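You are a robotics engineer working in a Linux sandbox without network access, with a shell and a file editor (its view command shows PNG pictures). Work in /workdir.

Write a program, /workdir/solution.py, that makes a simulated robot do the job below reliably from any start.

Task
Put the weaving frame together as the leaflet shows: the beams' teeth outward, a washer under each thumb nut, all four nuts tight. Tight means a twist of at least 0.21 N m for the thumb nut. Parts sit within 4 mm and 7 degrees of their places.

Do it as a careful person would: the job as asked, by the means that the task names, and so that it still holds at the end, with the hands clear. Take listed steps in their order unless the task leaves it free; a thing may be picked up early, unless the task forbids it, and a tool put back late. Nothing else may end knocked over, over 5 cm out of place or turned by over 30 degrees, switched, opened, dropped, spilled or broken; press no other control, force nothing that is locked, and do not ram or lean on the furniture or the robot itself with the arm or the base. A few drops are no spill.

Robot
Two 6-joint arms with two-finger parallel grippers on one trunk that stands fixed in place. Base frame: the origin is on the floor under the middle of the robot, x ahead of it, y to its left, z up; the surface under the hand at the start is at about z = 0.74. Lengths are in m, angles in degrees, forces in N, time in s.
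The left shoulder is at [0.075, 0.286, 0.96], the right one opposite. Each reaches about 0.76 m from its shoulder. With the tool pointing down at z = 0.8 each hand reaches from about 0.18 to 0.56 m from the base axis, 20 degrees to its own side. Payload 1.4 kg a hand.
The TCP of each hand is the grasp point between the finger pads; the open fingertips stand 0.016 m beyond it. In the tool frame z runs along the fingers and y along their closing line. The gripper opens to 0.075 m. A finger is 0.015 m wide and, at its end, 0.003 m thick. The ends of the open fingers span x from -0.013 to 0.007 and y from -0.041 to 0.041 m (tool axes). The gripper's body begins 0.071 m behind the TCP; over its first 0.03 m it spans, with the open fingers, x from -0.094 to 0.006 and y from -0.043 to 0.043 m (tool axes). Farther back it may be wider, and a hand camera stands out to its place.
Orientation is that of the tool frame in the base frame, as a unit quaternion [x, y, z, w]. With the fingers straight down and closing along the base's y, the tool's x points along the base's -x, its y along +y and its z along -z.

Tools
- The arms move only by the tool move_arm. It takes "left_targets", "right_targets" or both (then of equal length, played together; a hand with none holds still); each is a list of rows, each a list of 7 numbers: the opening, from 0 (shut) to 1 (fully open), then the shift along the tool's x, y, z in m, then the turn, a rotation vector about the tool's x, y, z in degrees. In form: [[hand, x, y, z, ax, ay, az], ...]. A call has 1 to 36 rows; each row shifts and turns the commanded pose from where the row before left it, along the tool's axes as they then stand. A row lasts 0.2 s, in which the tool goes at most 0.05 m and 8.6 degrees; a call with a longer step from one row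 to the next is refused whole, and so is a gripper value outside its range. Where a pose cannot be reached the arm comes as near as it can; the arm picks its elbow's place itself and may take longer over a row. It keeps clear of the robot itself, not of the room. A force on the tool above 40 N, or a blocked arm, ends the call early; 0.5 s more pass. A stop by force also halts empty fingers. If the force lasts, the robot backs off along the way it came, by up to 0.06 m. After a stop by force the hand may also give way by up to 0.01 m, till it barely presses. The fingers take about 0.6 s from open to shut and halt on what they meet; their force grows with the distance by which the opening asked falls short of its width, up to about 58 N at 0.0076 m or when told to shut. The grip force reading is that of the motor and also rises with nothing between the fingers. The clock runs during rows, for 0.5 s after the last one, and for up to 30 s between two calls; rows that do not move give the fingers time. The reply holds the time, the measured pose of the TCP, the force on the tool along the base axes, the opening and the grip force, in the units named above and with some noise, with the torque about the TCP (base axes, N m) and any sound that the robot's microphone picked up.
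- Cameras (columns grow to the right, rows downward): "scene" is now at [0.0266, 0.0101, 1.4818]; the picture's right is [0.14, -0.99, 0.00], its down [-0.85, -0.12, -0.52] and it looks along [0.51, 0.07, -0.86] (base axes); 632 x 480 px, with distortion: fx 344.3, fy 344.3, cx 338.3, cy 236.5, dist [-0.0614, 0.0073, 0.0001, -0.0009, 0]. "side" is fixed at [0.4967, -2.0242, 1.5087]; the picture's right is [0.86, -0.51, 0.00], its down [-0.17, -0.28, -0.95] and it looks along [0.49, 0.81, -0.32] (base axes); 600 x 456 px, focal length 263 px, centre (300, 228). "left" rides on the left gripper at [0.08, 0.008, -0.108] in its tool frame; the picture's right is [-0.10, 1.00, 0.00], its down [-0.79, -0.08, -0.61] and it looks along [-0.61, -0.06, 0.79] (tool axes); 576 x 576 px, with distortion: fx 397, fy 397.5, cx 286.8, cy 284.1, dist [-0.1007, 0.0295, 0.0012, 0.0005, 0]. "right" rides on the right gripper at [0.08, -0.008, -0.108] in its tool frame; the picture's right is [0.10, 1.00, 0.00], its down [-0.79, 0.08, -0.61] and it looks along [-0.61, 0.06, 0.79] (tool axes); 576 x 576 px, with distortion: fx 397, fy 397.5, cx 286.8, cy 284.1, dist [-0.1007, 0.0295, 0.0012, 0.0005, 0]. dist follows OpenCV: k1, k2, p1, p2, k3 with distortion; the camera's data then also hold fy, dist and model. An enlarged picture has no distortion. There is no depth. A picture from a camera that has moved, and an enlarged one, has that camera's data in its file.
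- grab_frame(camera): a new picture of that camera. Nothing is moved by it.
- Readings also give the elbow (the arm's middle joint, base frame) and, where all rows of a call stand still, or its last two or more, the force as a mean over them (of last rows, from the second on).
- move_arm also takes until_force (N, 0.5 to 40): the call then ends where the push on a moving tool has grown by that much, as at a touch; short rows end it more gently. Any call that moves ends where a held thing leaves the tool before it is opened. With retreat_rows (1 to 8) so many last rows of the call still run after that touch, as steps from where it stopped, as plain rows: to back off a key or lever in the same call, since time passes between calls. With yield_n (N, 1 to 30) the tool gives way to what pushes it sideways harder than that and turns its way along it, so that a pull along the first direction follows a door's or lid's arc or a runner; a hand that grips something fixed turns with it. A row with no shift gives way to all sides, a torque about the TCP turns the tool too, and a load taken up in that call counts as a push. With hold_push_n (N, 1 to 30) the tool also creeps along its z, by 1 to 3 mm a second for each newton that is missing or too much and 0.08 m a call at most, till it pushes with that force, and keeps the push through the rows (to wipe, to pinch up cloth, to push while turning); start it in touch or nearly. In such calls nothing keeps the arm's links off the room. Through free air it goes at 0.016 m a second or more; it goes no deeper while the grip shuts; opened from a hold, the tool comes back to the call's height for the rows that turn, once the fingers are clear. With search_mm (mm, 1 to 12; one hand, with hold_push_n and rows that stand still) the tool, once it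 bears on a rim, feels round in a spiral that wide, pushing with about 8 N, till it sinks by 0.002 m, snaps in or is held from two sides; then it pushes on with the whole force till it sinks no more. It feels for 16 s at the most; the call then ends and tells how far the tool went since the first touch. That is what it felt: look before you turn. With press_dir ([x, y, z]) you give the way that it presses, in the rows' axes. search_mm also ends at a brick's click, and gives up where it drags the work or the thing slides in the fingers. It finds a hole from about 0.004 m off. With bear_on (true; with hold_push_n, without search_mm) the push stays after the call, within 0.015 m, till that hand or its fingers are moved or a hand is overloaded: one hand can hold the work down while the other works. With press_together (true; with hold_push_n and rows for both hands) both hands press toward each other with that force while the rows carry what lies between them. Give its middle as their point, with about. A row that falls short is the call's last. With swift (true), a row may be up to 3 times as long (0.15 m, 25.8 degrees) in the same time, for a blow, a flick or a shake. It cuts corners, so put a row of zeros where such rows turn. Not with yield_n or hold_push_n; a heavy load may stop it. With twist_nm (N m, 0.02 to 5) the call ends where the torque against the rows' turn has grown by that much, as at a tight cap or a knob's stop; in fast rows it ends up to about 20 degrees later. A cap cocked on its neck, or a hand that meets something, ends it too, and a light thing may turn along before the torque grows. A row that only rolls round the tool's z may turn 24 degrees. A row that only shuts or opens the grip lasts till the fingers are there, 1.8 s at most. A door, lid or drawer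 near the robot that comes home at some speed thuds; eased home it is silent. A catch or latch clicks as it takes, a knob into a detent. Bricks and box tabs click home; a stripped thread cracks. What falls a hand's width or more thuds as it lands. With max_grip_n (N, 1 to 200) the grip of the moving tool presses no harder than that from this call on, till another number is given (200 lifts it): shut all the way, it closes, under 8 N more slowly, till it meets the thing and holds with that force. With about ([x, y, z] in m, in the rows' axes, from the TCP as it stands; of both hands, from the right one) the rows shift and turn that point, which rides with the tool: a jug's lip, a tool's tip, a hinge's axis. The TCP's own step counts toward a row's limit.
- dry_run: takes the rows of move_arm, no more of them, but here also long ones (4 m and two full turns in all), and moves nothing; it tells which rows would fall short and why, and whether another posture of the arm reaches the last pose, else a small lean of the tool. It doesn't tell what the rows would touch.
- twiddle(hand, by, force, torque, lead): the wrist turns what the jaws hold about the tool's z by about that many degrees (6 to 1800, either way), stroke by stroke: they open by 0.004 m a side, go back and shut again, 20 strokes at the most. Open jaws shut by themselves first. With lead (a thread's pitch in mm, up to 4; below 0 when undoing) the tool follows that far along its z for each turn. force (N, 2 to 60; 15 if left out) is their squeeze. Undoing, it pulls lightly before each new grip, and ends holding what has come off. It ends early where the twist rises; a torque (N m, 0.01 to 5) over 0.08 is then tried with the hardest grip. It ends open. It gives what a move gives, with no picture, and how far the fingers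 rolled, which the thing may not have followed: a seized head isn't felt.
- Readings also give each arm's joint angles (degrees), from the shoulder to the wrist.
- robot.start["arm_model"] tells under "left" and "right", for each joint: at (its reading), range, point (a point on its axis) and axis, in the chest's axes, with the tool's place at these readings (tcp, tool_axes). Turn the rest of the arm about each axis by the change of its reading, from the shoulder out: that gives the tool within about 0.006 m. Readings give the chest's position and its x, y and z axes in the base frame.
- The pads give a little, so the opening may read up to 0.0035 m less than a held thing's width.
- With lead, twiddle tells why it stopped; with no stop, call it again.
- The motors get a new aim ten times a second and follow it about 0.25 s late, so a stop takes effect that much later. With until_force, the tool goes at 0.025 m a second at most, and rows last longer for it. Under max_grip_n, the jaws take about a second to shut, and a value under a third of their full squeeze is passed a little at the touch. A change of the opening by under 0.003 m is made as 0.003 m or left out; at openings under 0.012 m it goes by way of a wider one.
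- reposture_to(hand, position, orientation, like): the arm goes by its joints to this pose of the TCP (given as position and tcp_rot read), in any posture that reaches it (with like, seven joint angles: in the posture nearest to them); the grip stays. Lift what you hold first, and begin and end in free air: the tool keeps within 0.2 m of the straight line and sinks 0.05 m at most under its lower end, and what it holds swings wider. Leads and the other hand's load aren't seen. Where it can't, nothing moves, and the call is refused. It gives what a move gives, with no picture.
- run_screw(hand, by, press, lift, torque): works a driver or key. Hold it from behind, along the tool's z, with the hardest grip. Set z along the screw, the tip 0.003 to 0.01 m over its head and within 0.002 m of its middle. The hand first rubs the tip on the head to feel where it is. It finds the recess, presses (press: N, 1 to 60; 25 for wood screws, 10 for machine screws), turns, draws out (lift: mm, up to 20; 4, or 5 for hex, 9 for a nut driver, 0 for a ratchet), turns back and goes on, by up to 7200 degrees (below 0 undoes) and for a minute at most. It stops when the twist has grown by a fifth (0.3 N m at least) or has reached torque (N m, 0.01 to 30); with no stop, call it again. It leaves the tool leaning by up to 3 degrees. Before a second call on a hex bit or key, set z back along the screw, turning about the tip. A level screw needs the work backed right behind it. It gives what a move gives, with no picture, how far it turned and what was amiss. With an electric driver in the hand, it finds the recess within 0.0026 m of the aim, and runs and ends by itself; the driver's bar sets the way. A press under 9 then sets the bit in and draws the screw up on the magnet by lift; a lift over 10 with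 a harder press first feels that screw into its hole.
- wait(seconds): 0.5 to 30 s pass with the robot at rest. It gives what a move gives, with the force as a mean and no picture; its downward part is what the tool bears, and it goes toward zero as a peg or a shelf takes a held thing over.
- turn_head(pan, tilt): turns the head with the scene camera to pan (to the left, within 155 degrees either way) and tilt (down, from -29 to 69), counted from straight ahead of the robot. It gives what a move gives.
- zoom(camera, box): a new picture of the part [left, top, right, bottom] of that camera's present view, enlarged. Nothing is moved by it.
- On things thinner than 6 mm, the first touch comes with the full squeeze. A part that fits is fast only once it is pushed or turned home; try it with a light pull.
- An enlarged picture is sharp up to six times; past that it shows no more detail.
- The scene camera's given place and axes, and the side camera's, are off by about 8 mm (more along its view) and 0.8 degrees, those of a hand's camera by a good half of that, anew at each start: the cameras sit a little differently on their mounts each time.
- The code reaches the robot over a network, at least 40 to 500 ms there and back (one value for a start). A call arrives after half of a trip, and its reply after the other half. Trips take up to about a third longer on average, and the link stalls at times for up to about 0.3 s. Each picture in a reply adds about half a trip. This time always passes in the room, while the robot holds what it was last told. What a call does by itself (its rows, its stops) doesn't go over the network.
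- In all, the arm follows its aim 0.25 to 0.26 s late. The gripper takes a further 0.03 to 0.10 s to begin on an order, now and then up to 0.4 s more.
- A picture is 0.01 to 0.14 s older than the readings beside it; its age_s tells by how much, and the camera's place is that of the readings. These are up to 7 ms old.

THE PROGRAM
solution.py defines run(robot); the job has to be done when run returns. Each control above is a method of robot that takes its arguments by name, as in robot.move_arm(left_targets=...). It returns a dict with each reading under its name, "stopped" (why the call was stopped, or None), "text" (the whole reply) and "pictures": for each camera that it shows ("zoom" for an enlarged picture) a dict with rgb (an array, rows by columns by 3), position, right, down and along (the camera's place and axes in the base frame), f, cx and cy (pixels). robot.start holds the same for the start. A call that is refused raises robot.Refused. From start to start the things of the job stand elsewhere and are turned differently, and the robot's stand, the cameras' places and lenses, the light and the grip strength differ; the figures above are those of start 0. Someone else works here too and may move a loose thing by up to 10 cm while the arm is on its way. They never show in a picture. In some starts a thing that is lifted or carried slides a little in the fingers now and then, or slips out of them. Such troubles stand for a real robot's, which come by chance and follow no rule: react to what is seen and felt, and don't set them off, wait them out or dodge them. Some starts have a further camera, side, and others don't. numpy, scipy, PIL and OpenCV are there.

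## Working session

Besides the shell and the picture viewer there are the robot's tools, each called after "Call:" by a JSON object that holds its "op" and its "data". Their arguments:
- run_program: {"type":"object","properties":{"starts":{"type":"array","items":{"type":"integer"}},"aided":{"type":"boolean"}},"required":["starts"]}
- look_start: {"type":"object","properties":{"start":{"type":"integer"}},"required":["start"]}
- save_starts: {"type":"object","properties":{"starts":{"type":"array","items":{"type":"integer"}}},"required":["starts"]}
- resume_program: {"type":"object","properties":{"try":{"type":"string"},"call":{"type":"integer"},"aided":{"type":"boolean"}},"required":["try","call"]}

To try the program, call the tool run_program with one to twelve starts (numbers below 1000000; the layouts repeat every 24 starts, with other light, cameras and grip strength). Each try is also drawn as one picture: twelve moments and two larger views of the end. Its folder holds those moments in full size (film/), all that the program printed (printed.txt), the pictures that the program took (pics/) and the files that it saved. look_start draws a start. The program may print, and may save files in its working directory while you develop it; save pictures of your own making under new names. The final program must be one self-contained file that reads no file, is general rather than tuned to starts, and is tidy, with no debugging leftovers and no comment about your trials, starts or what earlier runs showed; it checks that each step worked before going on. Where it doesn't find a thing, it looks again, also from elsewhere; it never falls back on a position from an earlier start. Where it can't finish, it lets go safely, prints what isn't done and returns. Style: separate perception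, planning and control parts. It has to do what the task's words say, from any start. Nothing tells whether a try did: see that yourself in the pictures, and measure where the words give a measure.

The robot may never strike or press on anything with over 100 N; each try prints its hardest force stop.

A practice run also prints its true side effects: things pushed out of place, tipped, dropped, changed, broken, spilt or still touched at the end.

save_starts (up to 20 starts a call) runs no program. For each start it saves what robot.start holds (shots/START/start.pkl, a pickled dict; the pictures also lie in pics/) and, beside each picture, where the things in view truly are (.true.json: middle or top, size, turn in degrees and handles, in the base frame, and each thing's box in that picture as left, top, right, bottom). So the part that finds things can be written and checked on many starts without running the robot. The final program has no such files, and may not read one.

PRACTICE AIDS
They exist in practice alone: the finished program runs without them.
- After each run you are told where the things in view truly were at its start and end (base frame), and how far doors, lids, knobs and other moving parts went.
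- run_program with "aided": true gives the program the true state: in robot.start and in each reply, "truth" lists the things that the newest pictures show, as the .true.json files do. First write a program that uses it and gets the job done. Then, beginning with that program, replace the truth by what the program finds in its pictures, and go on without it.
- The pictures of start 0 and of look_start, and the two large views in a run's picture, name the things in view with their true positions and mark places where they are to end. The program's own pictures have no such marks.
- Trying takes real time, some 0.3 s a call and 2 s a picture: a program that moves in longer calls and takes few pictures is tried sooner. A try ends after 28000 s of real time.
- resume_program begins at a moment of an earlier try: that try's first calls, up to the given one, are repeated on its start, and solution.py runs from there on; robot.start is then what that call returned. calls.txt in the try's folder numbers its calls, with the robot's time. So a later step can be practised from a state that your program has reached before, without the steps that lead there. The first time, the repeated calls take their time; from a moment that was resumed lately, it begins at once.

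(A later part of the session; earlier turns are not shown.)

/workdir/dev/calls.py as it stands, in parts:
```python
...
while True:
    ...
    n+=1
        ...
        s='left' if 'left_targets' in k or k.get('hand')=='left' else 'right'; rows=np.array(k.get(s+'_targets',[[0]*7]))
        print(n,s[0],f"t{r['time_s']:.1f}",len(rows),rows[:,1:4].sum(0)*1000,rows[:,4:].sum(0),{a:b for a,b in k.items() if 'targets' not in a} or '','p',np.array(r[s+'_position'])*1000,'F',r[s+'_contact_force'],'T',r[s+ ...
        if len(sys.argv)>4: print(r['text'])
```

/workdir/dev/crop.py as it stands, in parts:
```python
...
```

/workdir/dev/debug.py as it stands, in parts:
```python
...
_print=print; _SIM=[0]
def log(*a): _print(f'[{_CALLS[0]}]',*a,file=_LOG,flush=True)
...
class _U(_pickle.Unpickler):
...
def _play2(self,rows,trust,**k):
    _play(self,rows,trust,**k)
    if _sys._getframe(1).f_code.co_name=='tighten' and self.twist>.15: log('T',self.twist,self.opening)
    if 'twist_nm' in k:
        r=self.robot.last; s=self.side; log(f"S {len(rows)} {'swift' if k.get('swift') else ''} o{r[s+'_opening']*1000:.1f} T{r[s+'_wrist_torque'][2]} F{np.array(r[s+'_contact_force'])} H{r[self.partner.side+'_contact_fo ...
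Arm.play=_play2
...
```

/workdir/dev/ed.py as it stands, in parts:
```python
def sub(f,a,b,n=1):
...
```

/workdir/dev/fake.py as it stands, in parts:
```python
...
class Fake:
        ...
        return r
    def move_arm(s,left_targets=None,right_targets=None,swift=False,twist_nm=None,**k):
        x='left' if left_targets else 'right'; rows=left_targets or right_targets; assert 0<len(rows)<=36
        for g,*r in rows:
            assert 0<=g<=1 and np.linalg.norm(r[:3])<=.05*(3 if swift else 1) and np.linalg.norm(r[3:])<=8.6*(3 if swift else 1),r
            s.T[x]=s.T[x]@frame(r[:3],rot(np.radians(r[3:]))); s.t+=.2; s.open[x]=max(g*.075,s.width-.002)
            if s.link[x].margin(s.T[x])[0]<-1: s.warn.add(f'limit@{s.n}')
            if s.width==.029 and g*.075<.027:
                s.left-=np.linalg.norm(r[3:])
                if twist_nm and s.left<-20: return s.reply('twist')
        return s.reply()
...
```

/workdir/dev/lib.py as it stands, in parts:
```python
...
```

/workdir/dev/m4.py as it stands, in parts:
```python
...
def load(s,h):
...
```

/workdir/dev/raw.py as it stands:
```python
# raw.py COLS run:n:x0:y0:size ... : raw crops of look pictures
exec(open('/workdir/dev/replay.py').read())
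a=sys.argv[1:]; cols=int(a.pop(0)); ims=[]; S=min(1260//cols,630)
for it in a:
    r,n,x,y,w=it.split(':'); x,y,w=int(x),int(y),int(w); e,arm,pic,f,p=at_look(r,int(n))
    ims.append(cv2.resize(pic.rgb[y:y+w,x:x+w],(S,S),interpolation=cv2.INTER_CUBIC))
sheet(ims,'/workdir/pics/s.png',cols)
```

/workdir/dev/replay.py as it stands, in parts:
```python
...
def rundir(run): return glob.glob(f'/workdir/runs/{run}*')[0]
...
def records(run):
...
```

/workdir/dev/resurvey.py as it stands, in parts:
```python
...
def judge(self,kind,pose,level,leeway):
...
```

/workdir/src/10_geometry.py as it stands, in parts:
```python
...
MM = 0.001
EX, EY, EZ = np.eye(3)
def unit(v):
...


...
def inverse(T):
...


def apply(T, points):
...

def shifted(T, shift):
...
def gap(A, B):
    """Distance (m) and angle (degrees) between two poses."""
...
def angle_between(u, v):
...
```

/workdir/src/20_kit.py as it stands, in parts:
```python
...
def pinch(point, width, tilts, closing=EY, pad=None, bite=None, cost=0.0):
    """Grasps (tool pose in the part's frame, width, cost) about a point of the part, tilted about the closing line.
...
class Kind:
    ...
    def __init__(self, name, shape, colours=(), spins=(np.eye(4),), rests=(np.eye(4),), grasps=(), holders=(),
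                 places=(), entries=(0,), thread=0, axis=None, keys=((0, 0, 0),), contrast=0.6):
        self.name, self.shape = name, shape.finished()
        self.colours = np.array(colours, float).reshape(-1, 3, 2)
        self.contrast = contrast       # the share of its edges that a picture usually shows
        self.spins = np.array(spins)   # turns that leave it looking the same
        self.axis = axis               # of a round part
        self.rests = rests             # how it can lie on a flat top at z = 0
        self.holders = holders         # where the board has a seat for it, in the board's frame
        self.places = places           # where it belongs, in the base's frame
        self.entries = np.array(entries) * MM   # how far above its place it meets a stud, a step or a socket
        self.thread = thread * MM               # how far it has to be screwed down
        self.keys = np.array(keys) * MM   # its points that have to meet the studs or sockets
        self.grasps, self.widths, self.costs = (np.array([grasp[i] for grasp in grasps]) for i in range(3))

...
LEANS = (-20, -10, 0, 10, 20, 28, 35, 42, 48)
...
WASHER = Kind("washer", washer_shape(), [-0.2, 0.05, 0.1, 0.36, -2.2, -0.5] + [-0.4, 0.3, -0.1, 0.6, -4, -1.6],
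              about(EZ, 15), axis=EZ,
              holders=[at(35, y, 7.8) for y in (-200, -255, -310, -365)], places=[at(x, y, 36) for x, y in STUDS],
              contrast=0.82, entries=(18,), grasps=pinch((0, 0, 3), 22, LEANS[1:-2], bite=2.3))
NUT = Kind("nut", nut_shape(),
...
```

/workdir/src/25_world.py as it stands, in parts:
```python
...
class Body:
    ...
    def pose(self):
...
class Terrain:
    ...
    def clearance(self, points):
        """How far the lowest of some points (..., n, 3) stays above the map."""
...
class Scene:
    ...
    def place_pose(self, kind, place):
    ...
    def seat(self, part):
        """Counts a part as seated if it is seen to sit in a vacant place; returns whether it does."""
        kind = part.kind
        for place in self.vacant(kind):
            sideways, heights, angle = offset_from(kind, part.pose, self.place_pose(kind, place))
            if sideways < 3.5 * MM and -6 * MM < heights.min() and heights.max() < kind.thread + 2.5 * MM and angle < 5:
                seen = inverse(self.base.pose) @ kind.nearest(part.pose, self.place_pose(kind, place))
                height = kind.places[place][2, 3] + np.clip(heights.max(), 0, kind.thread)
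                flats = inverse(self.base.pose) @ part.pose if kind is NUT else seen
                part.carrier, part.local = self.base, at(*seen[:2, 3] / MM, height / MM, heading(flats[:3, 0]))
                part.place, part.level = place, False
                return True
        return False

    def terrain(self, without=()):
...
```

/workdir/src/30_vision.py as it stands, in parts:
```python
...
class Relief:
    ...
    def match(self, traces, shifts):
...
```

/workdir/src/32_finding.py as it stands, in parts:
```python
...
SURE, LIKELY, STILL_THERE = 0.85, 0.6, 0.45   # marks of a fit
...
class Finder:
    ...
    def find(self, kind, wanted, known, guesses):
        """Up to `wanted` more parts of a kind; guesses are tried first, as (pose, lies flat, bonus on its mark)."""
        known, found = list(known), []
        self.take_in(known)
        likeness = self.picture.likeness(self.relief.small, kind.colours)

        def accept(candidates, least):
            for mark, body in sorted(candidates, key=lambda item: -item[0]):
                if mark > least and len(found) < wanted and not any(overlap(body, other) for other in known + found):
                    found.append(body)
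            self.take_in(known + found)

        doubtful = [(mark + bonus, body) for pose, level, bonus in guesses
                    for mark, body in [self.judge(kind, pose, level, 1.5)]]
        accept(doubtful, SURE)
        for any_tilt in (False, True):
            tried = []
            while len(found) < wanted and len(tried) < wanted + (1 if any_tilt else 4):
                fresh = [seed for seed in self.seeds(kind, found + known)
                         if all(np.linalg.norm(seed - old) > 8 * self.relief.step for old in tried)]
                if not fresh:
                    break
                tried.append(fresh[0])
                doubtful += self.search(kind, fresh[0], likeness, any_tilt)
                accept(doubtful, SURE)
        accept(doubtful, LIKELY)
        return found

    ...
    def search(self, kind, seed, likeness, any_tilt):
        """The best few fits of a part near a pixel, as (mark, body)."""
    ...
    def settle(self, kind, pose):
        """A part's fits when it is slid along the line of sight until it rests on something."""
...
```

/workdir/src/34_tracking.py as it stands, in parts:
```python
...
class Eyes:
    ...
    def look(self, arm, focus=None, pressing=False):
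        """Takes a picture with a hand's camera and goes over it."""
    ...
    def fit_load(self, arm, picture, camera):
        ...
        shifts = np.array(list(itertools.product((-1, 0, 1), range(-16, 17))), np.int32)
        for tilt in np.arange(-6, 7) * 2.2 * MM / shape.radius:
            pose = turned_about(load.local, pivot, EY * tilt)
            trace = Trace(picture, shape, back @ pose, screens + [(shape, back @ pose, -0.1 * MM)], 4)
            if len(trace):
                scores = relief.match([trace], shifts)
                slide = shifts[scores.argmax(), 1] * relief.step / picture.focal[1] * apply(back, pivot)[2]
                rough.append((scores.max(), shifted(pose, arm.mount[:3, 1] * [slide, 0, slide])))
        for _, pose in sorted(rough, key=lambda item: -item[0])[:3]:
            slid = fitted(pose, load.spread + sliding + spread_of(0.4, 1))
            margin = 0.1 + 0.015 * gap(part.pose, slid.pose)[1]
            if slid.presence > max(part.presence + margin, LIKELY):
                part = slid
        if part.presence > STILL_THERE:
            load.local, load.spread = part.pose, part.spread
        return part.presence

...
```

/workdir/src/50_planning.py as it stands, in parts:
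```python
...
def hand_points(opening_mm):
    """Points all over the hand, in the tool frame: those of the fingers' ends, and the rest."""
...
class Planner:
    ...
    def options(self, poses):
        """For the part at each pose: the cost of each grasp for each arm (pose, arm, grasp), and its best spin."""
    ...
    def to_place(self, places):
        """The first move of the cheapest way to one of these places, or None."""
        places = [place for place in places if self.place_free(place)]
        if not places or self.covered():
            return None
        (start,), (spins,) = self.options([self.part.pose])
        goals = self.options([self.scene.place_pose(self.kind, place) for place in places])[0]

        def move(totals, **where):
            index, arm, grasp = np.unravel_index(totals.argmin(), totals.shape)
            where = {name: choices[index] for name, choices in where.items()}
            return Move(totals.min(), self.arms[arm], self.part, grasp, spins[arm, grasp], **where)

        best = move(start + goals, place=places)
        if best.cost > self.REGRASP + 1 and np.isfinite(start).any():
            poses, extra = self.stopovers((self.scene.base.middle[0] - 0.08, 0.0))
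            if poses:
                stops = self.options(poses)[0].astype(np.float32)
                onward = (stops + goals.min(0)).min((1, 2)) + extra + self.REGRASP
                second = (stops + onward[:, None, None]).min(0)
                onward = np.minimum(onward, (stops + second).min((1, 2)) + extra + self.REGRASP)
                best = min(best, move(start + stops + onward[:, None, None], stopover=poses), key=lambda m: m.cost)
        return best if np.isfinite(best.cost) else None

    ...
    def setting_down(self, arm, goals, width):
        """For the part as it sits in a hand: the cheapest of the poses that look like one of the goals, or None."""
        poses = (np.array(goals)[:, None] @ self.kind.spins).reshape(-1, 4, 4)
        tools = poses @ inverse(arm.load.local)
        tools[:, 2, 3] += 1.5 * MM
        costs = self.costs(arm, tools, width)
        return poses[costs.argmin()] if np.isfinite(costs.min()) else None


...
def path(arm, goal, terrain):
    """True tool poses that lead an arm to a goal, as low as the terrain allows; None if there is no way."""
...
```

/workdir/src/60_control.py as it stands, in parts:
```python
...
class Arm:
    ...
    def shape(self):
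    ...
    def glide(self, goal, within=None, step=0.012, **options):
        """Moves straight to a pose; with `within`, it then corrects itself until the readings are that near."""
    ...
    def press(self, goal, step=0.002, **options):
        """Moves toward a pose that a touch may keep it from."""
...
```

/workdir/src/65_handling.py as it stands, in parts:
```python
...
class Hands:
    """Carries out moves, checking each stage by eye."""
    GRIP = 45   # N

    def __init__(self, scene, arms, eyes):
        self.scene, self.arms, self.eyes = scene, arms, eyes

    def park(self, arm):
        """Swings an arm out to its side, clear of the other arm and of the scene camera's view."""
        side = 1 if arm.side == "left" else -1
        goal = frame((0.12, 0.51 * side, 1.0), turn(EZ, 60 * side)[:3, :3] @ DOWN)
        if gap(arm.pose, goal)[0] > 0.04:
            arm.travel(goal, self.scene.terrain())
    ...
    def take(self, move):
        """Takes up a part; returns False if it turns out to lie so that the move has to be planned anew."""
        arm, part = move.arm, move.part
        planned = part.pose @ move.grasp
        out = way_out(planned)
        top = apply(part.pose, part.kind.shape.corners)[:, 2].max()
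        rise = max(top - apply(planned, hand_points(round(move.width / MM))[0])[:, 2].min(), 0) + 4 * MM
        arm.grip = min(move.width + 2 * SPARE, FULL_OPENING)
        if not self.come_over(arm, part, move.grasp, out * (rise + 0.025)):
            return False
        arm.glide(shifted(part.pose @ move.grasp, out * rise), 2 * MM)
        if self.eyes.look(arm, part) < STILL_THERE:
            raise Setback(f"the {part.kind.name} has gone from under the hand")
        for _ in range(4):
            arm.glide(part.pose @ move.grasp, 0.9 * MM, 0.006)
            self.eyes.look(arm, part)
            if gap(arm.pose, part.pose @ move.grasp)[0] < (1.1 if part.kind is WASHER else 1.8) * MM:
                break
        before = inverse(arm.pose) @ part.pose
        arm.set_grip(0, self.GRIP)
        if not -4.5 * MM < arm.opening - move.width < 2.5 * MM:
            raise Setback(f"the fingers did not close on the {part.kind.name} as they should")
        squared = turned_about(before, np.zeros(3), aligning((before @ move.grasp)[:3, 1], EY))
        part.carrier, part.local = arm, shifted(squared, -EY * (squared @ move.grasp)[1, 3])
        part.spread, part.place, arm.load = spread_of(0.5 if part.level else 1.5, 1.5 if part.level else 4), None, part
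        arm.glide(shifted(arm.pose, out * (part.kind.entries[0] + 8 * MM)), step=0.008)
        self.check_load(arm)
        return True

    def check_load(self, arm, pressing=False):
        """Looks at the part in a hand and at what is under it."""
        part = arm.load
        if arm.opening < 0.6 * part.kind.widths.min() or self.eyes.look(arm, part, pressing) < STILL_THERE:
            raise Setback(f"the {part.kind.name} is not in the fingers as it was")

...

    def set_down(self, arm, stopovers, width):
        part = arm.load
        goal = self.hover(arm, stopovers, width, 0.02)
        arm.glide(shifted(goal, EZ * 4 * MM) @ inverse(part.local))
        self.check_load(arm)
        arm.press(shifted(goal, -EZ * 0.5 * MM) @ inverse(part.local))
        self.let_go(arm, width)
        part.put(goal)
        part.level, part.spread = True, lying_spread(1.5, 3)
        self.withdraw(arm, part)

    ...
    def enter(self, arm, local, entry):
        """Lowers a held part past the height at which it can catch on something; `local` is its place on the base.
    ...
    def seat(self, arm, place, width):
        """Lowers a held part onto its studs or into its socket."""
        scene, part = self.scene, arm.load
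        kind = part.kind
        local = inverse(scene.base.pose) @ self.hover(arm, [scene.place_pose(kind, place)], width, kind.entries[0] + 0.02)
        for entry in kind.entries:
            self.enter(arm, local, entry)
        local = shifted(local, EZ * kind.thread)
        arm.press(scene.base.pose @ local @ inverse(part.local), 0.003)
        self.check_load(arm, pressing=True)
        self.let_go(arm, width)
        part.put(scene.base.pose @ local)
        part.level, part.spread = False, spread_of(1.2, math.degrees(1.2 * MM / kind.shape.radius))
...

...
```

```bash
cd /workdir; python3 dev/raw.py 4 031_start28:83:228:170:120 031_start28:84:228:170:120 031_start32:82:228:190:120 031_start32:83:228:190:120 031_start30:72:228:170:120 031_start30:73:228:170:120 031_start32:61:228:190:120 031_start32:62:228:190:120 031_start32:106:228:190:120 031_start32:107:228:190:120 031_start30:79:228:190:120 031_start30:80:228:190:120; python3 dev/calls.py 031_start28 235 238 | cut -c1-190;  python3 dev/calls.py 031_start32 251 255 | cut -c1-190; python3 dev/calls.py 031_start32 161 164 | cut -c1-190
```

```text
235 r t379.3 2 [ 1.5 -1.2  7.3] [ 0.2 -0.1  0.1]  p [ 493.3 -294.9  775.3] F [-0.1, 0.2, 1.1] T [0.02, 0.02, -0.03] o 0.0321 0.0 
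237 r t380.9 2 [0. 0. 0.] [0. 0. 0.] {'max_grip_n': 45} p [ 493.4 -294.9  775.2] F [-1.2, 1.1, 2.7] T [-0.04, -0.06, 0.0] o 0.0192 45.6 
238 r t382.4 4 [ -5.3   0.6 -26. ] [-0.2  0.  -0.1]  p [ 493.6 -294.5  800.8] F [1.4, 0.0, -0.7] T [0.02, -0.03, 0.0] o 0.0192 44.9 
251 r t423.8 1 [-0.2 -0.2 -0.3] [ 0.1 -0.1 -0.1]  p [ 445.6 -193.1  774.6] F [-1.2, 0.1, -0.1] T [-0.05, 0.02, 0.02] o 0.0324 0.0 
252 r t424.6 1 [ 0.1 -0.3 -0.2] [-0.   0.1 -0.1]  p [ 446.4 -192.5  775.3] F [-1.7, -1.7, -0.3] T [-0.04, 0.0, -0.07] o 0.0324 0.0 
254 r t426.5 2 [0. 0. 0.] [0. 0. 0.] {'max_grip_n': 45} p [ 446.9 -192.9  775.6] F [0.4, 0.6, -0.8] T [0.02, 0.01, 0.03] o 0.0194 40.1 
255 r t427.9 4 [  0.5  -0.9 -26.4] [ 0.3 -0.2  0. ]  p [ 446.  -192.7  801.3] F [-0.5, 0.1, -1.6] T [-0.01, -0.01, 0.03] o 0.0194 40.3 
161 l t289.0 2 [3.5 0.2 6. ] [ 0.1 -0.  -0. ]  p [437.1 -85.3 781.9] F [-0.6, 0.2, 1.4] T [0.02, 0.04, -0.01] o 0.0322 0.0 
163 l t290.8 2 [0. 0. 0.] [0. 0. 0.] {'max_grip_n': 45} p [436.6 -85.7 781.5] F [-0.1, 1.0, 0.3] T [-0.01, 0.01, 0.0] o 0.0192 40.3 
164 l t292.2 4 [-12.8  -1.3 -22.6] [-0.  0.  0.]  p [436.6 -85.  805.4] F [1.5, -0.7, -1.5] T [-0.05, -0.03, -0.02] o 0.0192 39.9 
```

View /workdir/pics/s.png

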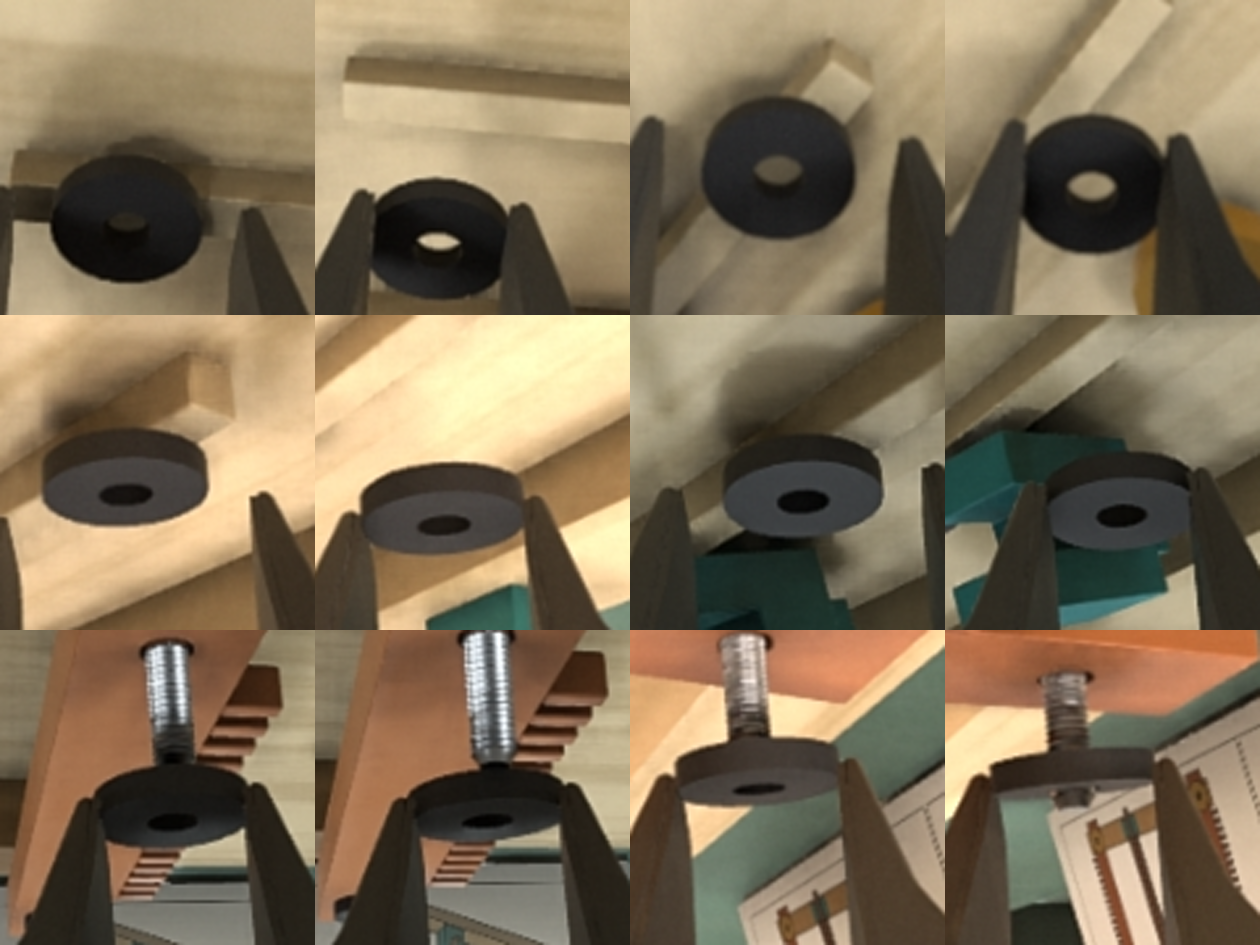

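```bash
cd /workdir; python3 dev/why.py 4 031_start32:106:228:190:120 031_start32:107:228:190:120 031_start30:79:228:190:120 031_start30:80:228:190:120 031_start28:84:228:170:120 031_start32:83:228:190:120 031_start32:104:228:190:120 031_start32:105:228:190:120; cat dev/slid.py
```

```text
031_start32:106:228:190:120 0.80 outline misfit 0.07 mm 73 38 73
031_start32:107:228:190:120 0.25 outline misfit 0.29 mm 72 36 72
031_start30:79:228:190:120 0.89 outline misfit 0.19 mm 84 44 84
031_start30:80:228:190:120 0.23 outline misfit -0.09 mm 78 48 78
031_start28:84:228:170:120 0.75 outline misfit nan mm 71 36 71
031_start32:83:228:190:120 0.74 outline misfit nan mm 73 37 73
031_start32:104:228:190:120 0.92 outline misfit 0.09 mm 73 38 73
031_start32:105:228:190:120 0.62 outline misfit 0.11 mm 73 38 73
# slid.py RUN... : for each look with a load, the unslid and slid fits
exec(open('/workdir/dev/replay.py').read())
got=[]; run0=Fit.run
def rr(self,s):
    x=run0(self,s)
    if len(self.things)==1: got.append(self.things[0])
    return x
Fit.run=rr
for r in sys.argv[1:]:
    r,_,ns=r.partition(':')
    for f in sorted(glob.glob(rundir(r)+'/look*.pkl')):
        n=int(f[-7:-4])
        if ns and str(n) not in ns.split(','): continue
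        e,arm,pic,fo,p=at_look(r,n)
        if arm.load is None: continue
        l0=arm.load.local; got.clear()
        try: m=_go(e,arm,pic,fo,p)
        except Setback: continue
        piv=inverse(l0)@np.r_[0,0,.012,1]
        def d(t): return '%.2f/%.0f(%.1f,%.0f)'%(t.presence,t.count,np.linalg.norm((t.pose@piv)[:3]-(0,0,.012))*1000,gap(l0,t.pose)[1])
        if ns or max(t.presence for t in got)>got[0].presence+.06 or got[0].presence<.62 or gap(l0,arm.load.local)[0]>.0012: _print(r,n,arm.load.kind.name,'P'*p,*map(d,got),'->','%.1f/%.0f'%(gap(l0,arm.load.local)[0]*1000,gap(l0,arm.load.local)[1]))
numpy/_core/fromnumeric.py:3860: RuntimeWarning: Mean of empty slice.
  return _methods._mean(a, axis=axis, dtype=dtype,
numpy/_core/_methods.py:144: RuntimeWarning: invalid value encountered in scalar divide
  ret = ret.dtype.type(ret / rcount)
```

View /workdir/pics/s.png

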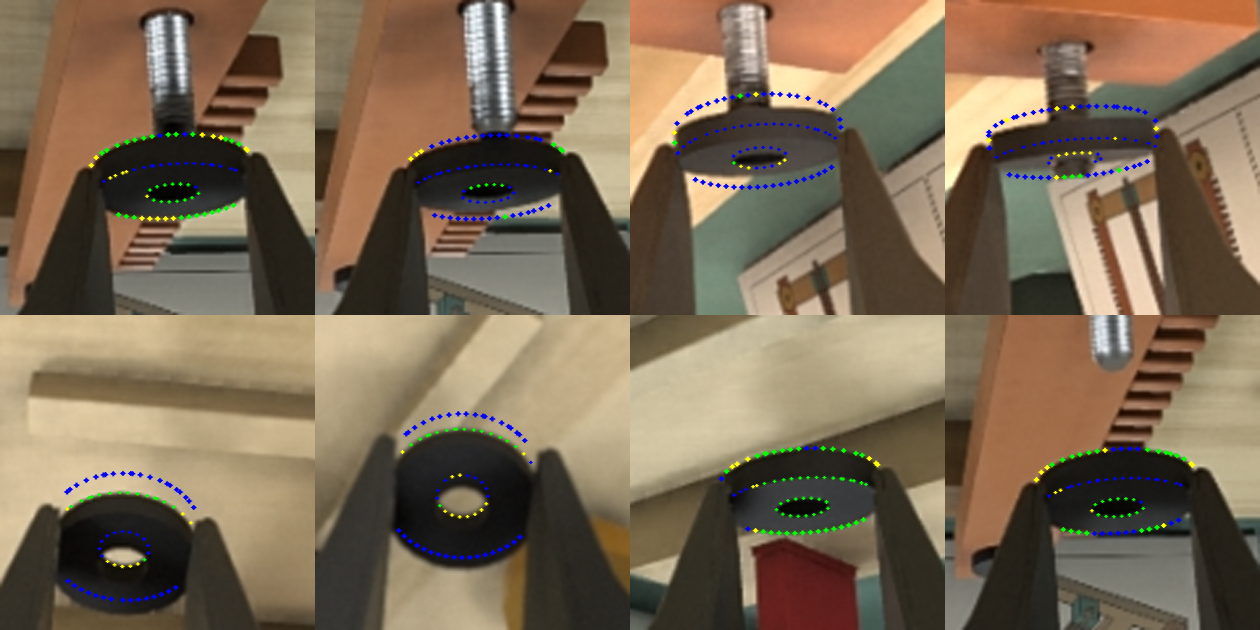

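```bash
cd /workdir; cat > /tmp/a.py <<'E'
exec(open('/workdir/dev/replay.py').read())
import re
for r in ('031_start28','031_start30','031_start32','031_start48'):
    L=open(rundir(r)+'/log.txt').read().split('\n'); out=[]
    rec=[x for x in records(r) if isinstance(x[2],dict)]
    for i,l in enumerate(L):
        if 'MOVE' in l and 'washer' in l:
            c=int(l[1:l.index(']')])
            for j in range(c,c+26):
                if 'max_grip_n' in rec[j][1]:
                    s='left' if 'left_targets' in rec[j][1] else 'right'
                    nxt=[x for x in L[i:] if x.startswith(f'[{j+2}] {s[0]}')]
                    _print(r[-2:],re.search(r'lean \d+',l)[0],j,rec[j][2][s+'_opening'],rec[j][2][s+'_grip_force'],rec[j+1][2].get(s+'_opening'),nxt[0][-22:] if nxt else ''); break
E
python3 /tmp/a.py; python3 dev/slid.py 031_start32:107,83,62 031_start30:79,80,73 031_start28:84
```

```text
28 lean 28 154 0.0207 45.4 0.0207 5/0.0 m 1.15 d 0.2/0.3
28 lean 0 177 0.0192 45.1 0.0192 5/0.1 m 1.02 d 1.0/0.3
28 lean 10 206 0.0192 45.2 0.0192 4/0.0 m 1.14 d 0.3/0.1
28 lean 10 237 0.0192 45.6 0.0192 6/0.1 m 0.75 d 4.3/4.1
28 lean 10 259 0.0207 44.2 0.0207 5/0.2 m 0.95 d 0.2/0.1
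28 lean 10 332 0.0192 45.1 0.0192 7/0.0 m 1.16 d 1.4/4.1
28 lean 7 332 0.0192 45.1 0.0192 7/0.0 m 1.16 d 1.4/4.1
30 lean 35 195 0.0209 40.3 0.0209 4/0.1 m 0.99 d 4.5/1.1
30 lean 28 241 0.0191 40.4 0.0191 8/0.1 m 1.13 d 0.3/0.3
30 lean 35 279 0.0194 40.4 0.0194 6/0.1 m 1.19 d 0.6/0.3
30 lean 10 303 0.02 40.4 0.02 6/0.1 m 0.77 d 1.0/0.1
30 lean 10 338 0.0194 39.8 0.0194 3/0.1 m 1.07 d 0.8/0.3
30 lean 0 357 0.0206 40.0 0.0206 5/0.1 m 1.15 d 0.2/0.2
32 lean 10 141 0.0192 40.4 0.0192 8/0.1 m 0.78 d 1.8/6.9
32 lean 28 163 0.0192 40.3 0.0192 1/0.0 m 0.82 d 2.3/1.4
32 lean 27 199 0.0 28.3 0.0 
32 lean 28 222 0.0192 40.3 0.0192 2/0.1 m 0.61 d 0.7/0.6
32 lean 0 254 0.0194 40.1 0.0194 6/0.0 m 0.74 d 2.1/6.1
32 lean 10 279 0.0206 40.5 0.0206 9/0.1 m 0.98 d 0.2/0.1
32 lean 35 320 0.0192 40.7 0.0192 5/0.1 m 0.92 d 1.2/0.7
32 lean 0 352 0.0 28.9 0.0 
32 lean 0 373 0.0 33.9 0.0 
32 lean 0 420 0.0 0.1 0.0 
32 lean 0 440 0.0 34.0 0.0 
32 lean 0 459 0.0 33.6 0.0 
48 lean 35 129 0.0193 40.4 0.0193 4/0.1 m 1.05 d 0.7/0.8
48 lean 0 162 0.0202 39.8 0.0202 5/0.1 m 0.97 d 0.1/0.1
48 lean 28 183 0.0208 40.2 0.0208 0/0.2 m 1.03 d 0.2/0.1
48 lean 10 210 0.0208 40.3 0.0208 6/0.1 m 1.15 d 0.4/0.2
48 lean 35 257 0.0193 40.6 0.0193 2/0.1 m 1.08 d 0.3/0.2
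031_start32 62 washer  0.12/71(1.0,1) 0.82/66(2.3,1) 0.13/69(3.6,11) 0.12/70(3.8,15) -> 2.3/1
031_start32 83 washer  0.17/69(0.5,1) 0.74/71(2.0,6) 0.74/71(2.0,6) 0.24/70(1.9,7) -> 2.1/6
031_start32 107 washer P 0.25/64(0.1,0) 0.44/40(5.0,22) 0.33/53(1.1,46) 0.49/50(1.5,33) -> 0.0/0
031_start30 73 washer  0.24/86(0.6,0) 0.99/80(4.4,1) 0.44/87(2.6,11) 0.39/67(2.2,42) -> 4.5/1
031_start30 79 washer P 0.10/77(0.1,0) 0.55/57(2.4,34) 0.89/75(0.4,9) 0.22/60(7.8,22) -> 1.0/9
031_start30 80 washer P 0.23/69(0.1,0) 0.59/57(1.5,12) 0.58/70(0.6,3) 0.36/53(1.0,25) -> 0.0/0
031_start28 84 washer  0.14/65(0.5,1) 0.75/64(4.2,4) 0.11/57(9.4,44) 0.62/65(2.1,7) -> 4.3/4
```

```bash
cd /workdir; grep -l "left the tool" runs/*/log.txt | wc -l; ls -d runs/*/log.txt | wc -l; grep -h "left the tool" runs/*/log.txt | head -20 | cut -c1-100; for r in 28 30 48; do awk '/SCREW/{if(l)print l; l=$0" :"} / T /{l=l" "$3} END{print l}' runs/031_start$r/log.txt | sed 's/  */ /g' | cut -c1-220; done; W=120 dev/R 031_start48 312 345;  W=120 dev/R 031_start48 660 690
```

```text
2
33
[596] STOP move_arm stopped in row 1 (right hand): the held thing left the tool; the commanded pose 
[319] STOP move_arm stopped in row 14 (right hand): the held thing left the tool; the commanded pose
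[319] SETBACK Looking again: the right hand did not get there (stopped in row 14 (right hand): the h
[457] SCREW 0 left 90 lean 20 hold [ -44.2 -110.5 51.9] cost 1.6 : 0.17 0.37 0.43 0.48 0.55
[498] SCREW 1 right 90 lean 35 hold [-44. 110. 51.9] cost 2.7 : 0.18 0.4 0.37 0.28 0.31 0.34 0.22 0.68
[568] SCREW 3 right 120 lean 0 hold [ 1. 110. 51.9] cost 0.4 : 0.17 0.27 0.38 0.44
[626] SCREW 2 left 120 lean 0 hold [ 1.5 -110. 52.9] cost 0.9 : 0.32 0.5 0.51 0.5 0.7
[492] SCREW 1 right 60 lean 42 hold [-44. 110. 51.9] cost 5.7 : 0.26 0.27 0.19 0.52
[553] SCREW 3 right 120 lean 20 hold [-44. 110. 51.9] cost 1.0 : 0.18 0.37 0.4 0.44
[612] SCREW 2 left 120 lean 10 hold [ -1.4 -112.5 52.8] cost 1.7 : 0.41 0.43
[652] SCREW 0 left 90 lean 35 hold [ -1.4 -112.5 52.8] cost 3.8 : 0.26 0.5
[399] SCREW 0 left 90 lean 35 hold [ -43.7 -110.7 52.9] cost 2.9 : 0.19 0.33 0.3 0.37 0.38 0.47
[447] SCREW 1 right 60 lean 42 hold [-44. 110. 51.9] cost 4.5 : 0.19 0.17 0.31 0.52
[511] SCREW 3 right 120 lean 10 hold [-44. 110. 51.9] cost 0.6 : 0.17 0.29 0.38 0.37 0.5
[568] SCREW 2 left 120 lean 10 hold [ -43.5 -110. 52.9] cost 1.0 : 0.34 0.29 0.4 0.43
[315] r120 0.52/949 b0.7/195 t 0.2/0.1 m 0.96 d 0.0/0.1
[318] r121 0.53/977 b0.6/221 t 0.4/0.1 m 0.75 d 0.6/0.3
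[319] STOP move_arm stopped in row 14 (right hand): the held thing left the tool; the commanded pose is now the measured
[319] SETBACK Looking again: the right hand did not get there (stopped in row 14 (right hand): the held thing left the t
[330] SURVEY 5s base [514.7 62.9] comb [613 -297 789]; block [402 -289 772]; block [448 -323 772]; bar [573 480 760]; nu
[330] MOVE right nut from [376.6 -168.5 756.1] cost 3.1 lean 35 w 0.029 to 1 t=598
[332] r122 0.54/652 b0.7/357 t 0.5/0.1 m 1.05 d 0.3/0.1
[334] r123 0.52/608 b0.6/279 t 0.1/0.0 m 1.05 d 0.1/0.1
[336] r124 0.49/544 b0.5/241 t 0.2/0.0 m 0.98 d 0.1/0.3
[339] r125 0.50/531 b0.7/307 t 0.3/0.0 m 1.01 d 0.7/0.2
[341] r126 0.58/799 b0.8/545 t 0.6/0.1 m 0.74 d 0.0/0.1 P [0.3 -1.9 35.6] 0.3
[343] r127 0.58/833 b0.8/617 t 1.0/0.1 m 0.81 d 0.0/0.1 P [-0. -0.5 17.5] 0.4
[345] r128 0.59/834 b0.9/621 t 1.8/0.2 m 0.83 d 0.4/1.9 P [0.5 0. 13.6] 1.7
[661] r204 0.51/778 b0.7/630 t 0.4/0.1 m 1.01 d 0.1/0.1 P [0.2 0.6 -0.4] 0.3
[664] r205 0.64/910 b0.9/640 t 0.5/0.1 m 1.18 d 0.5/0.3
[664] MOVE left bar from [574. 478. 759.7] cost 2.0 lean 28 w 0.022 to 0 t=2564
[668] l206 0.60/315 b0.0/0 t 1.3/0.1 m 0.59 d 7.9/0.2
[668] True FOUND AGAIN 62/0 True 1s
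[668] MOVE left bar from [522.5 431.6 759.7] cost 1.8 lean 20 w 0.022 to 0 t=2575
[670] l207 0.51/374 b0.0/0 t 0.7/0.2 m 0.45 d 0.7/0.3
[670] False FOUND AGAIN 0/0 True 6s
[672] l208 0.45/370 b0.0/0 t 0.7/0.1 m 0.36 d 0.0/0.0
[672] SETBACK Looking again: the bar has gone from under the hand. take<carry<fill<work sim 1253 real 2588
[681] SURVEY 5s base [515. 63.4] comb [613 -297 789]; bar [572 479 760] seated 12
[681] MOVE left bar from [572.4 479.3 759.7] cost 2.0 lean 28 w 0.022 to 0 t=2598
[683] l209 0.64/311 b0.0/0 t 0.6/0.1 m 0.73 d 0.9/0.1
[685] l210 0.64/343 b0.0/0 t 0.4/0.1 m 0.75 d 1.6/0.0
[688] l211 0.58/318 b0.0/0 t 1.2/0.0 m 0.72 d 0.3/0.1
```

```bash
cd /workdir; python3 dev/crop.py 3 288 288 031_start48:206,207,209
```

```text
(no output)
```

View /workdir/pics/s.png

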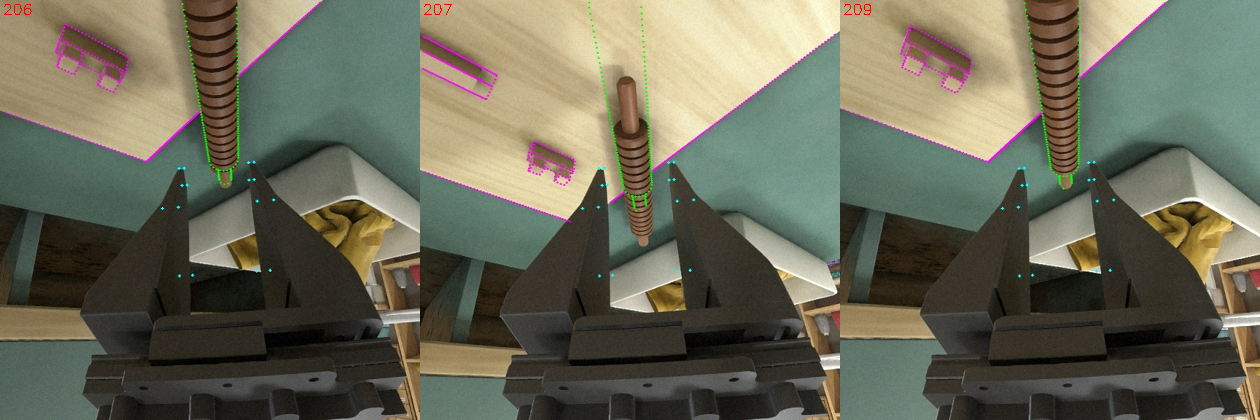

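```bash
cd /workdir; cat > dev/presses.py <<'E'
# presses.py RUN... : each first press of enter(): lean, offsets (outward, across, height) before and after
exec(open('/workdir/dev/replay.py').read())
import re
rows=[]
for d in sorted(sum((glob.glob(f'/workdir/runs/{a}*') for a in sys.argv[1:]),[])):
    r=os.path.basename(d); prev=None
    if not os.path.exists(d+'/log.txt'): continue
    for l in open(d+'/log.txt'):
        m=re.match(r'\[\d+\] [lr](\d+) .* P \[(.*)\]',l)
        if not m: prev=None; continue
        try: e,arm,pic,f,p=_U(open(f'{d}/look{int(m[1]):03d}.pkl','rb')).load()[:5]
        except Exception as x: prev=None; continue
        if f.carrier is not arm: prev=None; continue
        P=np.array(m[2].split(),float); z=arm.pose[:3,2]; out=unit((z-arm.pose[:3,0]*.3)*[1,1,0]); v=np.array([P@out,P@np.cross(EZ,out),P[2]]); lean=angle_between(z,-EZ)
        if p and prev is not None and not prev[0] and prev[1][2]>f.kind.entries[0]*1000-2: rows.append([f.kind.name,r,int(m[1]),lean,prev[1],v,v[2]<f.kind.entries[0]*1000-2.8,1,v]); 
        elif p and rows and rows[-1][1]==r and rows[-1][8][2]>=f.kind.entries[0]*1000-2.8 and prev is not None: rows[-1][7]+=1; rows[-1][8]=v
        prev=(p,v)
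for k in ('beam','washer','nut','block','bar','comb'):
    R=[x for x in rows if x[0]==k]
    for lo,hi in((0,15),(15,31),(31,60)):
        S=[x for x in R if lo<=x[3]<hi]
        if S: _print(k,lo,hi,'ok',sum(x[6] for x in S),'/',len(S),'tries',[x[7] for x in S if not x[6]],'in at outward %.1f'%np.mean([x[8][0] for x in S]),'| missed:',' '.join('(%.1f,%.1f>%.1f,%.1f)'%(*x[4][:2],*x[5][:2]) for x in S if not x[6])[:400])
E
python3 dev/presses.py 02 03
```

```text
beam 0 15 ok 4 / 4 tries [] in at outward -0.2 | missed: 
beam 15 31 ok 2 / 3 tries [4] in at outward -0.6 | missed: (0.5,0.4>1.8,-0.1)
beam 31 60 ok 1 / 1 tries [] in at outward -0.0 | missed: 
washer 0 15 ok 6 / 6 tries [] in at outward 0.3 | missed: 
washer 15 31 ok 4 / 6 tries [4, 3] in at outward -0.0 | missed: (0.6,0.3>1.1,-0.3) (0.2,-0.1>3.1,0.1)
washer 31 60 ok 2 / 6 tries [2, 2, 2, 1] in at outward 1.1 | missed: (0.5,-0.4>0.2,-0.5) (-0.1,0.1>-1.0,0.9) (0.5,-0.1>0.7,-0.2) (0.3,-0.7>9.2,-1.5)
nut 0 15 ok 5 / 5 tries [] in at outward -0.1 | missed: 
nut 15 31 ok 6 / 7 tries [4] in at outward 0.1 | missed: (-0.9,-0.3>-0.3,-0.1)
nut 31 60 ok 4 / 6 tries [2, 2] in at outward -0.2 | missed: (-0.3,-0.8>0.4,-0.1) (-0.1,-0.5>0.5,-0.1)
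block 0 15 ok 4 / 5 tries [2] in at outward 0.7 | missed: (-0.6,-0.2>0.5,-0.4)
block 15 31 ok 2 / 2 tries [] in at outward 0.3 | missed: 
block 31 60 ok 11 / 21 tries [2, 1, 1, 1, 1, 1, 1, 1, 2, 2] in at outward 0.7 | missed: (0.0,-0.6>0.3,-0.5) (0.1,-0.6>0.3,-0.0) (0.4,-0.0>0.4,0.3) (-0.0,-0.4>0.5,0.3) (0.4,-0.2>1.6,0.1) (-0.9,-0.0>0.5,0.3) (0.4,1.1>1.0,1.0) (-0.0,0.6>0.8,0.4) (-0.4,-0.4>0.1,0.4) (0.1,-0.4>-0.4,0.8)
bar 0 15 ok 1 / 1 tries [] in at outward -0.2 | missed: 
bar 15 31 ok 9 / 9 tries [] in at outward 0.1 | missed: 
comb 0 15 ok 5 / 5 tries [] in at outward 0.1 | missed: 
comb 15 31 ok 1 / 1 tries [] in at outward -0.1 | missed: 
comb 31 60 ok 3 / 13 tries [1, 1, 1, 1, 1, 1, 1, 1, 1, 1] in at outward 1.5 | missed: (-0.9,0.1>-0.3,-1.3) (-0.3,-0.8>0.1,-0.7) (-0.5,-0.2>-0.0,-0.4) (0.1,0.1>3.9,-0.9) (-0.5,0.3>2.4,-1.4) (0.1,1.1>2.7,-0.5) (0.2,-0.9>3.5,-1.1) (0.9,-0.2>2.9,-0.6) (-0.6,0.3>4.1,0.4) (0.8,-0.8>3.6,-1.5)
```

```bash
cd /workdir; cat dev/ed.py; cat > /tmp/e.py <<'E'
import sys; sys.path.insert(0,'/workdir/dev')
from ed import *
sub('20','''places=(), entries=(0,), thread=0, axis=None, keys=((0, 0, 0),), contrast=0.6):''','''places=(), entries=(0,), thread=0, drop=0, axis=None, keys=((0, 0, 0),), contrast=0.6):''')
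sub('20','''        self.keys = np.array(keys) * MM   # its points that have to meet the studs or sockets
''','''        self.drop = drop * MM                   # from how high it may be let go, if the fingertips reach under it
        self.keys = np.array(keys) * MM         # its points that have to meet the studs or sockets
''')
sub('20','''              contrast=0.82, entries=(18,), grasps=pinch((0, 0, 3), 22, LEANS[1:-2], bite=2.3))''',
'''              contrast=0.82, entries=(18,), drop=5,
              grasps=pinch((0, 0, 2), 22, LEANS[1:-2], bite=3.5) + pinch((0, 0, 3), 22, LEANS[1:-2], bite=2.3, cost=0.8))''')
sub('25','''            if sideways < 3.5 * MM and -6 * MM < heights.min() and heights.max() < kind.thread + 2.5 * MM and angle < 5:
''','''            upright = angle < max(5, math.degrees(2.5 * MM / kind.shape.radius))
            if upright and sideways < 3.5 * MM and -6 * MM < heights.min() and heights.max() < kind.thread + 2.5 * MM:
''')
sub('32','''        doubtful = [(mark + bonus, body) for pose, level, bonus in guesses
                    for mark, body in [self.judge(kind, pose, level, 1.5)]]
''','''        doubtful = []
        for pose, level, bonus in guesses:
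            mark, body = self.judge(kind, pose, level, 1.5)
            doubtful += [(mark + bonus, body)] if level else [(mark - 0.1, body)] + self.settle(kind, body.pose)
''')
sub('34','''        for _, pose in sorted(rough, key=lambda item: -item[0])[:3]:
''','''        for pose in [load.local] + [pose for _, pose in sorted(rough, key=lambda item: -item[0])[:3]]:
''')
sub('50','''        goals = self.options([self.scene.place_pose(self.kind, place) for place in places])[0]
''','''        goals = self.options([shifted(self.scene.place_pose(self.kind, place), EZ * self.kind.drop / 2) for place in places])[0]
''')
sub('50','''        tools[:, 2, 3] += 1.5 * MM
''','''        tools[:, 2, 3] += 1.5 * MM + self.kind.drop
''')
sub('65','''        for _ in range(4):
            arm.glide(part.pose @ move.grasp, 0.9 * MM, 0.006)
            self.eyes.look(arm, part)
            if gap(arm.pose, part.pose @ move.grasp)[0] < (1.1 if part.kind is WASHER else 1.8) * MM:
                break
''','''        sink = self.SINK * (part.kind is WASHER)
        for _ in range(4):
            arm.glide(shifted(part.pose @ move.grasp, EZ * sink), 0.9 * MM + sink / 4, 0.006)
            if sink:
                arm.press(shifted(part.pose @ move.grasp, -EZ * sink))
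            self.eyes.look(arm, part, pressing=sink > 0)
            if gap(arm.pose, shifted(part.pose @ move.grasp, -EZ * sink * 0.7))[0] < 1.8 * MM:
                break
''')
sub('65','''    GRIP = 45   # N
''','''    GRIP = 45       # N
    SINK = 2 * MM   # by which the fingertips feel for what a washer lies on, so as to get its whole edge
''')
sub('65','''        """Looks at the part in a hand and at what is under it."""
        part = arm.load
        if arm.opening < 0.6 * part.kind.widths.min() or self.eyes.look(arm, part, pressing) < STILL_THERE:
''','''        """Looks at the part in a hand and at what is under it. A washer may tip a little as it goes onto its stud."""
        part = arm.load
        least = 0 if pressing and part.kind is WASHER else STILL_THERE
        if arm.opening < 0.6 * part.kind.widths.min() or self.eyes.look(arm, part, pressing) < least:
''')
sub('65','''        arm.glide(shifted(goal, EZ * 4 * MM) @ inverse(part.local))
        self.check_load(arm)
        arm.press(shifted(goal, -EZ * 0.5 * MM) @ inverse(part.local))
''','''        arm.glide(shifted(self.touching_down(arm, goal), EZ * 4 * MM))
        self.check_load(arm)
        arm.press(shifted(self.touching_down(arm, goal), -EZ * 0.5 * MM))
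''')
sub('65','''    def set_down(self, arm, stopovers, width):''','''    def touching_down(self, arm, goal):
        """The tool pose that brings a held part to a goal, or as near above it as the fingertips allow."""
        tool = goal @ inverse(arm.load.local)
        room = self.scene.terrain().clearance(apply(tool, hand_points(round(arm.opening / MM))[0]))
        return shifted(tool, EZ * np.clip(-room, 0, arm.load.kind.drop))

    def set_down(self, arm, stopovers, width):''')
sub('65','''        arm.press(scene.base.pose @ local @ inverse(part.local), 0.003)
''','''        arm.press(self.touching_down(arm, scene.base.pose @ local), 0.003)
''')
E
python3 /tmp/e.py; cat dev/build.sh dev/lib.py dev/resurvey.py; python3 dev/slid.py 031_start32:107,83,62 031_start30:79,80,73 031_start28:84
```

```text
def sub(f,a,b,n=1):
    f='/workdir/src/'+f if not f.startswith(('/','dev')) else f
    import glob
    f=glob.glob(f+'*')[0]; s=open(f).read(); assert s.count(a)>=1,(f,a); open(f,'w').write(s.replace(a,b) if n==0 else s.replace(a,b,n))
def cut(f,a,b,new):
    """replaces from a up to (not including) b; b=None: to the end"""
    import glob
    f=glob.glob('/workdir/src/'+f+'*' if not f.startswith(('/','dev')) else f)[0]; s=open(f).read(); i=s.index(a); j=len(s) if b is None else s.index(b,i+1); open(f,'w').write(s[:i]+new+s[j:])
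#!/bin/bash
# build.sh [extra dev files]: joins src/*.py (and dev files) into solution.py
cd /workdir; python3 - "$@" <<'P'
import glob,sys
parts=[open(f).read().strip('\n') for f in sorted(glob.glob('src/*.py'))+sys.argv[1:]]
open('solution.py','w').write('\n\n\n'.join(parts)+'\n')
compile(open('solution.py').read(),'solution.py','exec')
P
import glob,pickle,sys,time,json,os
sys.path.insert(0,'/workdir/dev')
for _f in sorted(glob.glob('/workdir/src/*.py')): exec(compile(open(_f).read(),_f,'exec'))
np.set_printoptions(linewidth=200,suppress=True,precision=2)
from sheet import sheet
NAMES={'toothed warp beam':BEAM,'heddle block':BLOCK,'grooved heddle bar':BAR,'weaving comb':COMB,'thick washer':WASHER,'thumb nut':NUT,'frame base':BASE,'weaving frame board':BOARD}
def true_pose(t):
    k=NAMES[t['name']]; T=frame(t['centre'])@turn(EZ,t['yaw']+90)
    return T@frame(-k.shape.centre)
def draw(pic,C,items,im=None,col=(255,0,255)):
    im=pic.rgb.copy() if im is None else im; Ci=inverse(C); sc=[(s,Ci@T,-1e-4) for s,T in items]
    for s,T,_ in sc:
        if pic.may_show(s,T):
            for p in Trace(pic,s,T,sc,4).pixels: cv2.circle(im,tuple(np.round(p*16).astype(int).tolist()),10,col,-1,cv2.LINE_AA,4)
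    return im
# resurvey.py RUN[:k] ... : redoes a run's surveys (the k-th, default last) from scratch with the present code
exec(open('/workdir/dev/replay.py').read())
def surveys(run):
    rec=records(run); return [i for i in range(len(rec)-1) if rec[i][0]=='grab_frame' and rec[i][1]['camera']=='scene' and rec[i+1][0]=='zoom']
J=Finder.judge; notes=[]
def judge(self,kind,pose,level,leeway):
    m,b=J(self,kind,pose,level,leeway)
    if leeway==1.5 and m>.3: notes.append(f'{kind.name[:2]}{m:.2f}')
    return m,b
Finder.judge=judge
def resurvey(run,k=-1):
    i=surveys(run)[k]; rec=records(run); call=sum(isinstance(r[2],dict) for r in rec[1:i])
    snaps=sorted(glob.glob(rundir(run)+'/snap*.pkl')); h=at_snap(run,int(snaps[0][-8:-4])); h.eyes.robot._r.i=i-1; sc=h.scene; sc.parts=[]; sc.base=None
    if FIXED:
        hh=restore([s for s in snaps if int(s[-8:-4])<=call][-1]); hh.eyes.robot=h.eyes.robot; h=hh; sc=h.scene
    notes.clear(); t=time.time(); _survey(h.eyes)
    _print(run,call,'%.0fs'%(time.time()-t),*notes,'| seated',*[p.kind.name[:2] for p in sc.seated()],'| loose',*[p.kind.name[:2]+'~'*(not p.level) for p in sc.loose()]); return h
FIXED='-f' in sys.argv
if __name__=='__main__':
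  for a in sys.argv[1:]:
    if a!='-f': r,_,k=a.partition(':'); resurvey(r,int(k or -1))
031_start32 62 washer  0.12/71(1.0,1) 0.25/69(1.6,1) 0.82/66(2.3,1) 0.13/69(3.6,11) 0.12/70(3.8,15) -> 2.3/1
031_start32 83 washer  0.17/69(0.5,1) 0.74/70(2.0,6) 0.74/71(2.0,6) 0.74/71(2.0,6) 0.24/70(1.9,7) -> 2.1/6
031_start32 107 washer P 0.25/64(0.1,0) 0.76/64(0.3,5) 0.44/40(5.0,22) 0.33/53(1.1,46) 0.49/50(1.5,33) -> 0.4/5
031_start30 73 washer  0.24/86(0.6,0) 0.32/86(1.0,2) 0.99/80(4.4,1) 0.44/87(2.6,11) 0.39/67(2.2,42) -> 4.5/1
031_start30 79 washer P 0.10/77(0.1,0) 0.94/73(0.4,9) 0.55/57(2.4,34) 0.89/75(0.4,9) 0.22/60(7.8,22) -> 1.1/9
031_start30 80 washer P 0.23/69(0.1,0) 0.60/69(0.6,3) 0.59/57(1.5,12) 0.58/70(0.6,3) 0.36/53(1.0,25) -> 0.0/0
031_start28 84 washer  0.14/65(0.5,1) 0.22/66(0.4,4) 0.75/64(4.2,4) 0.11/57(9.4,44) 0.62/65(2.1,7) -> 4.3/4
```

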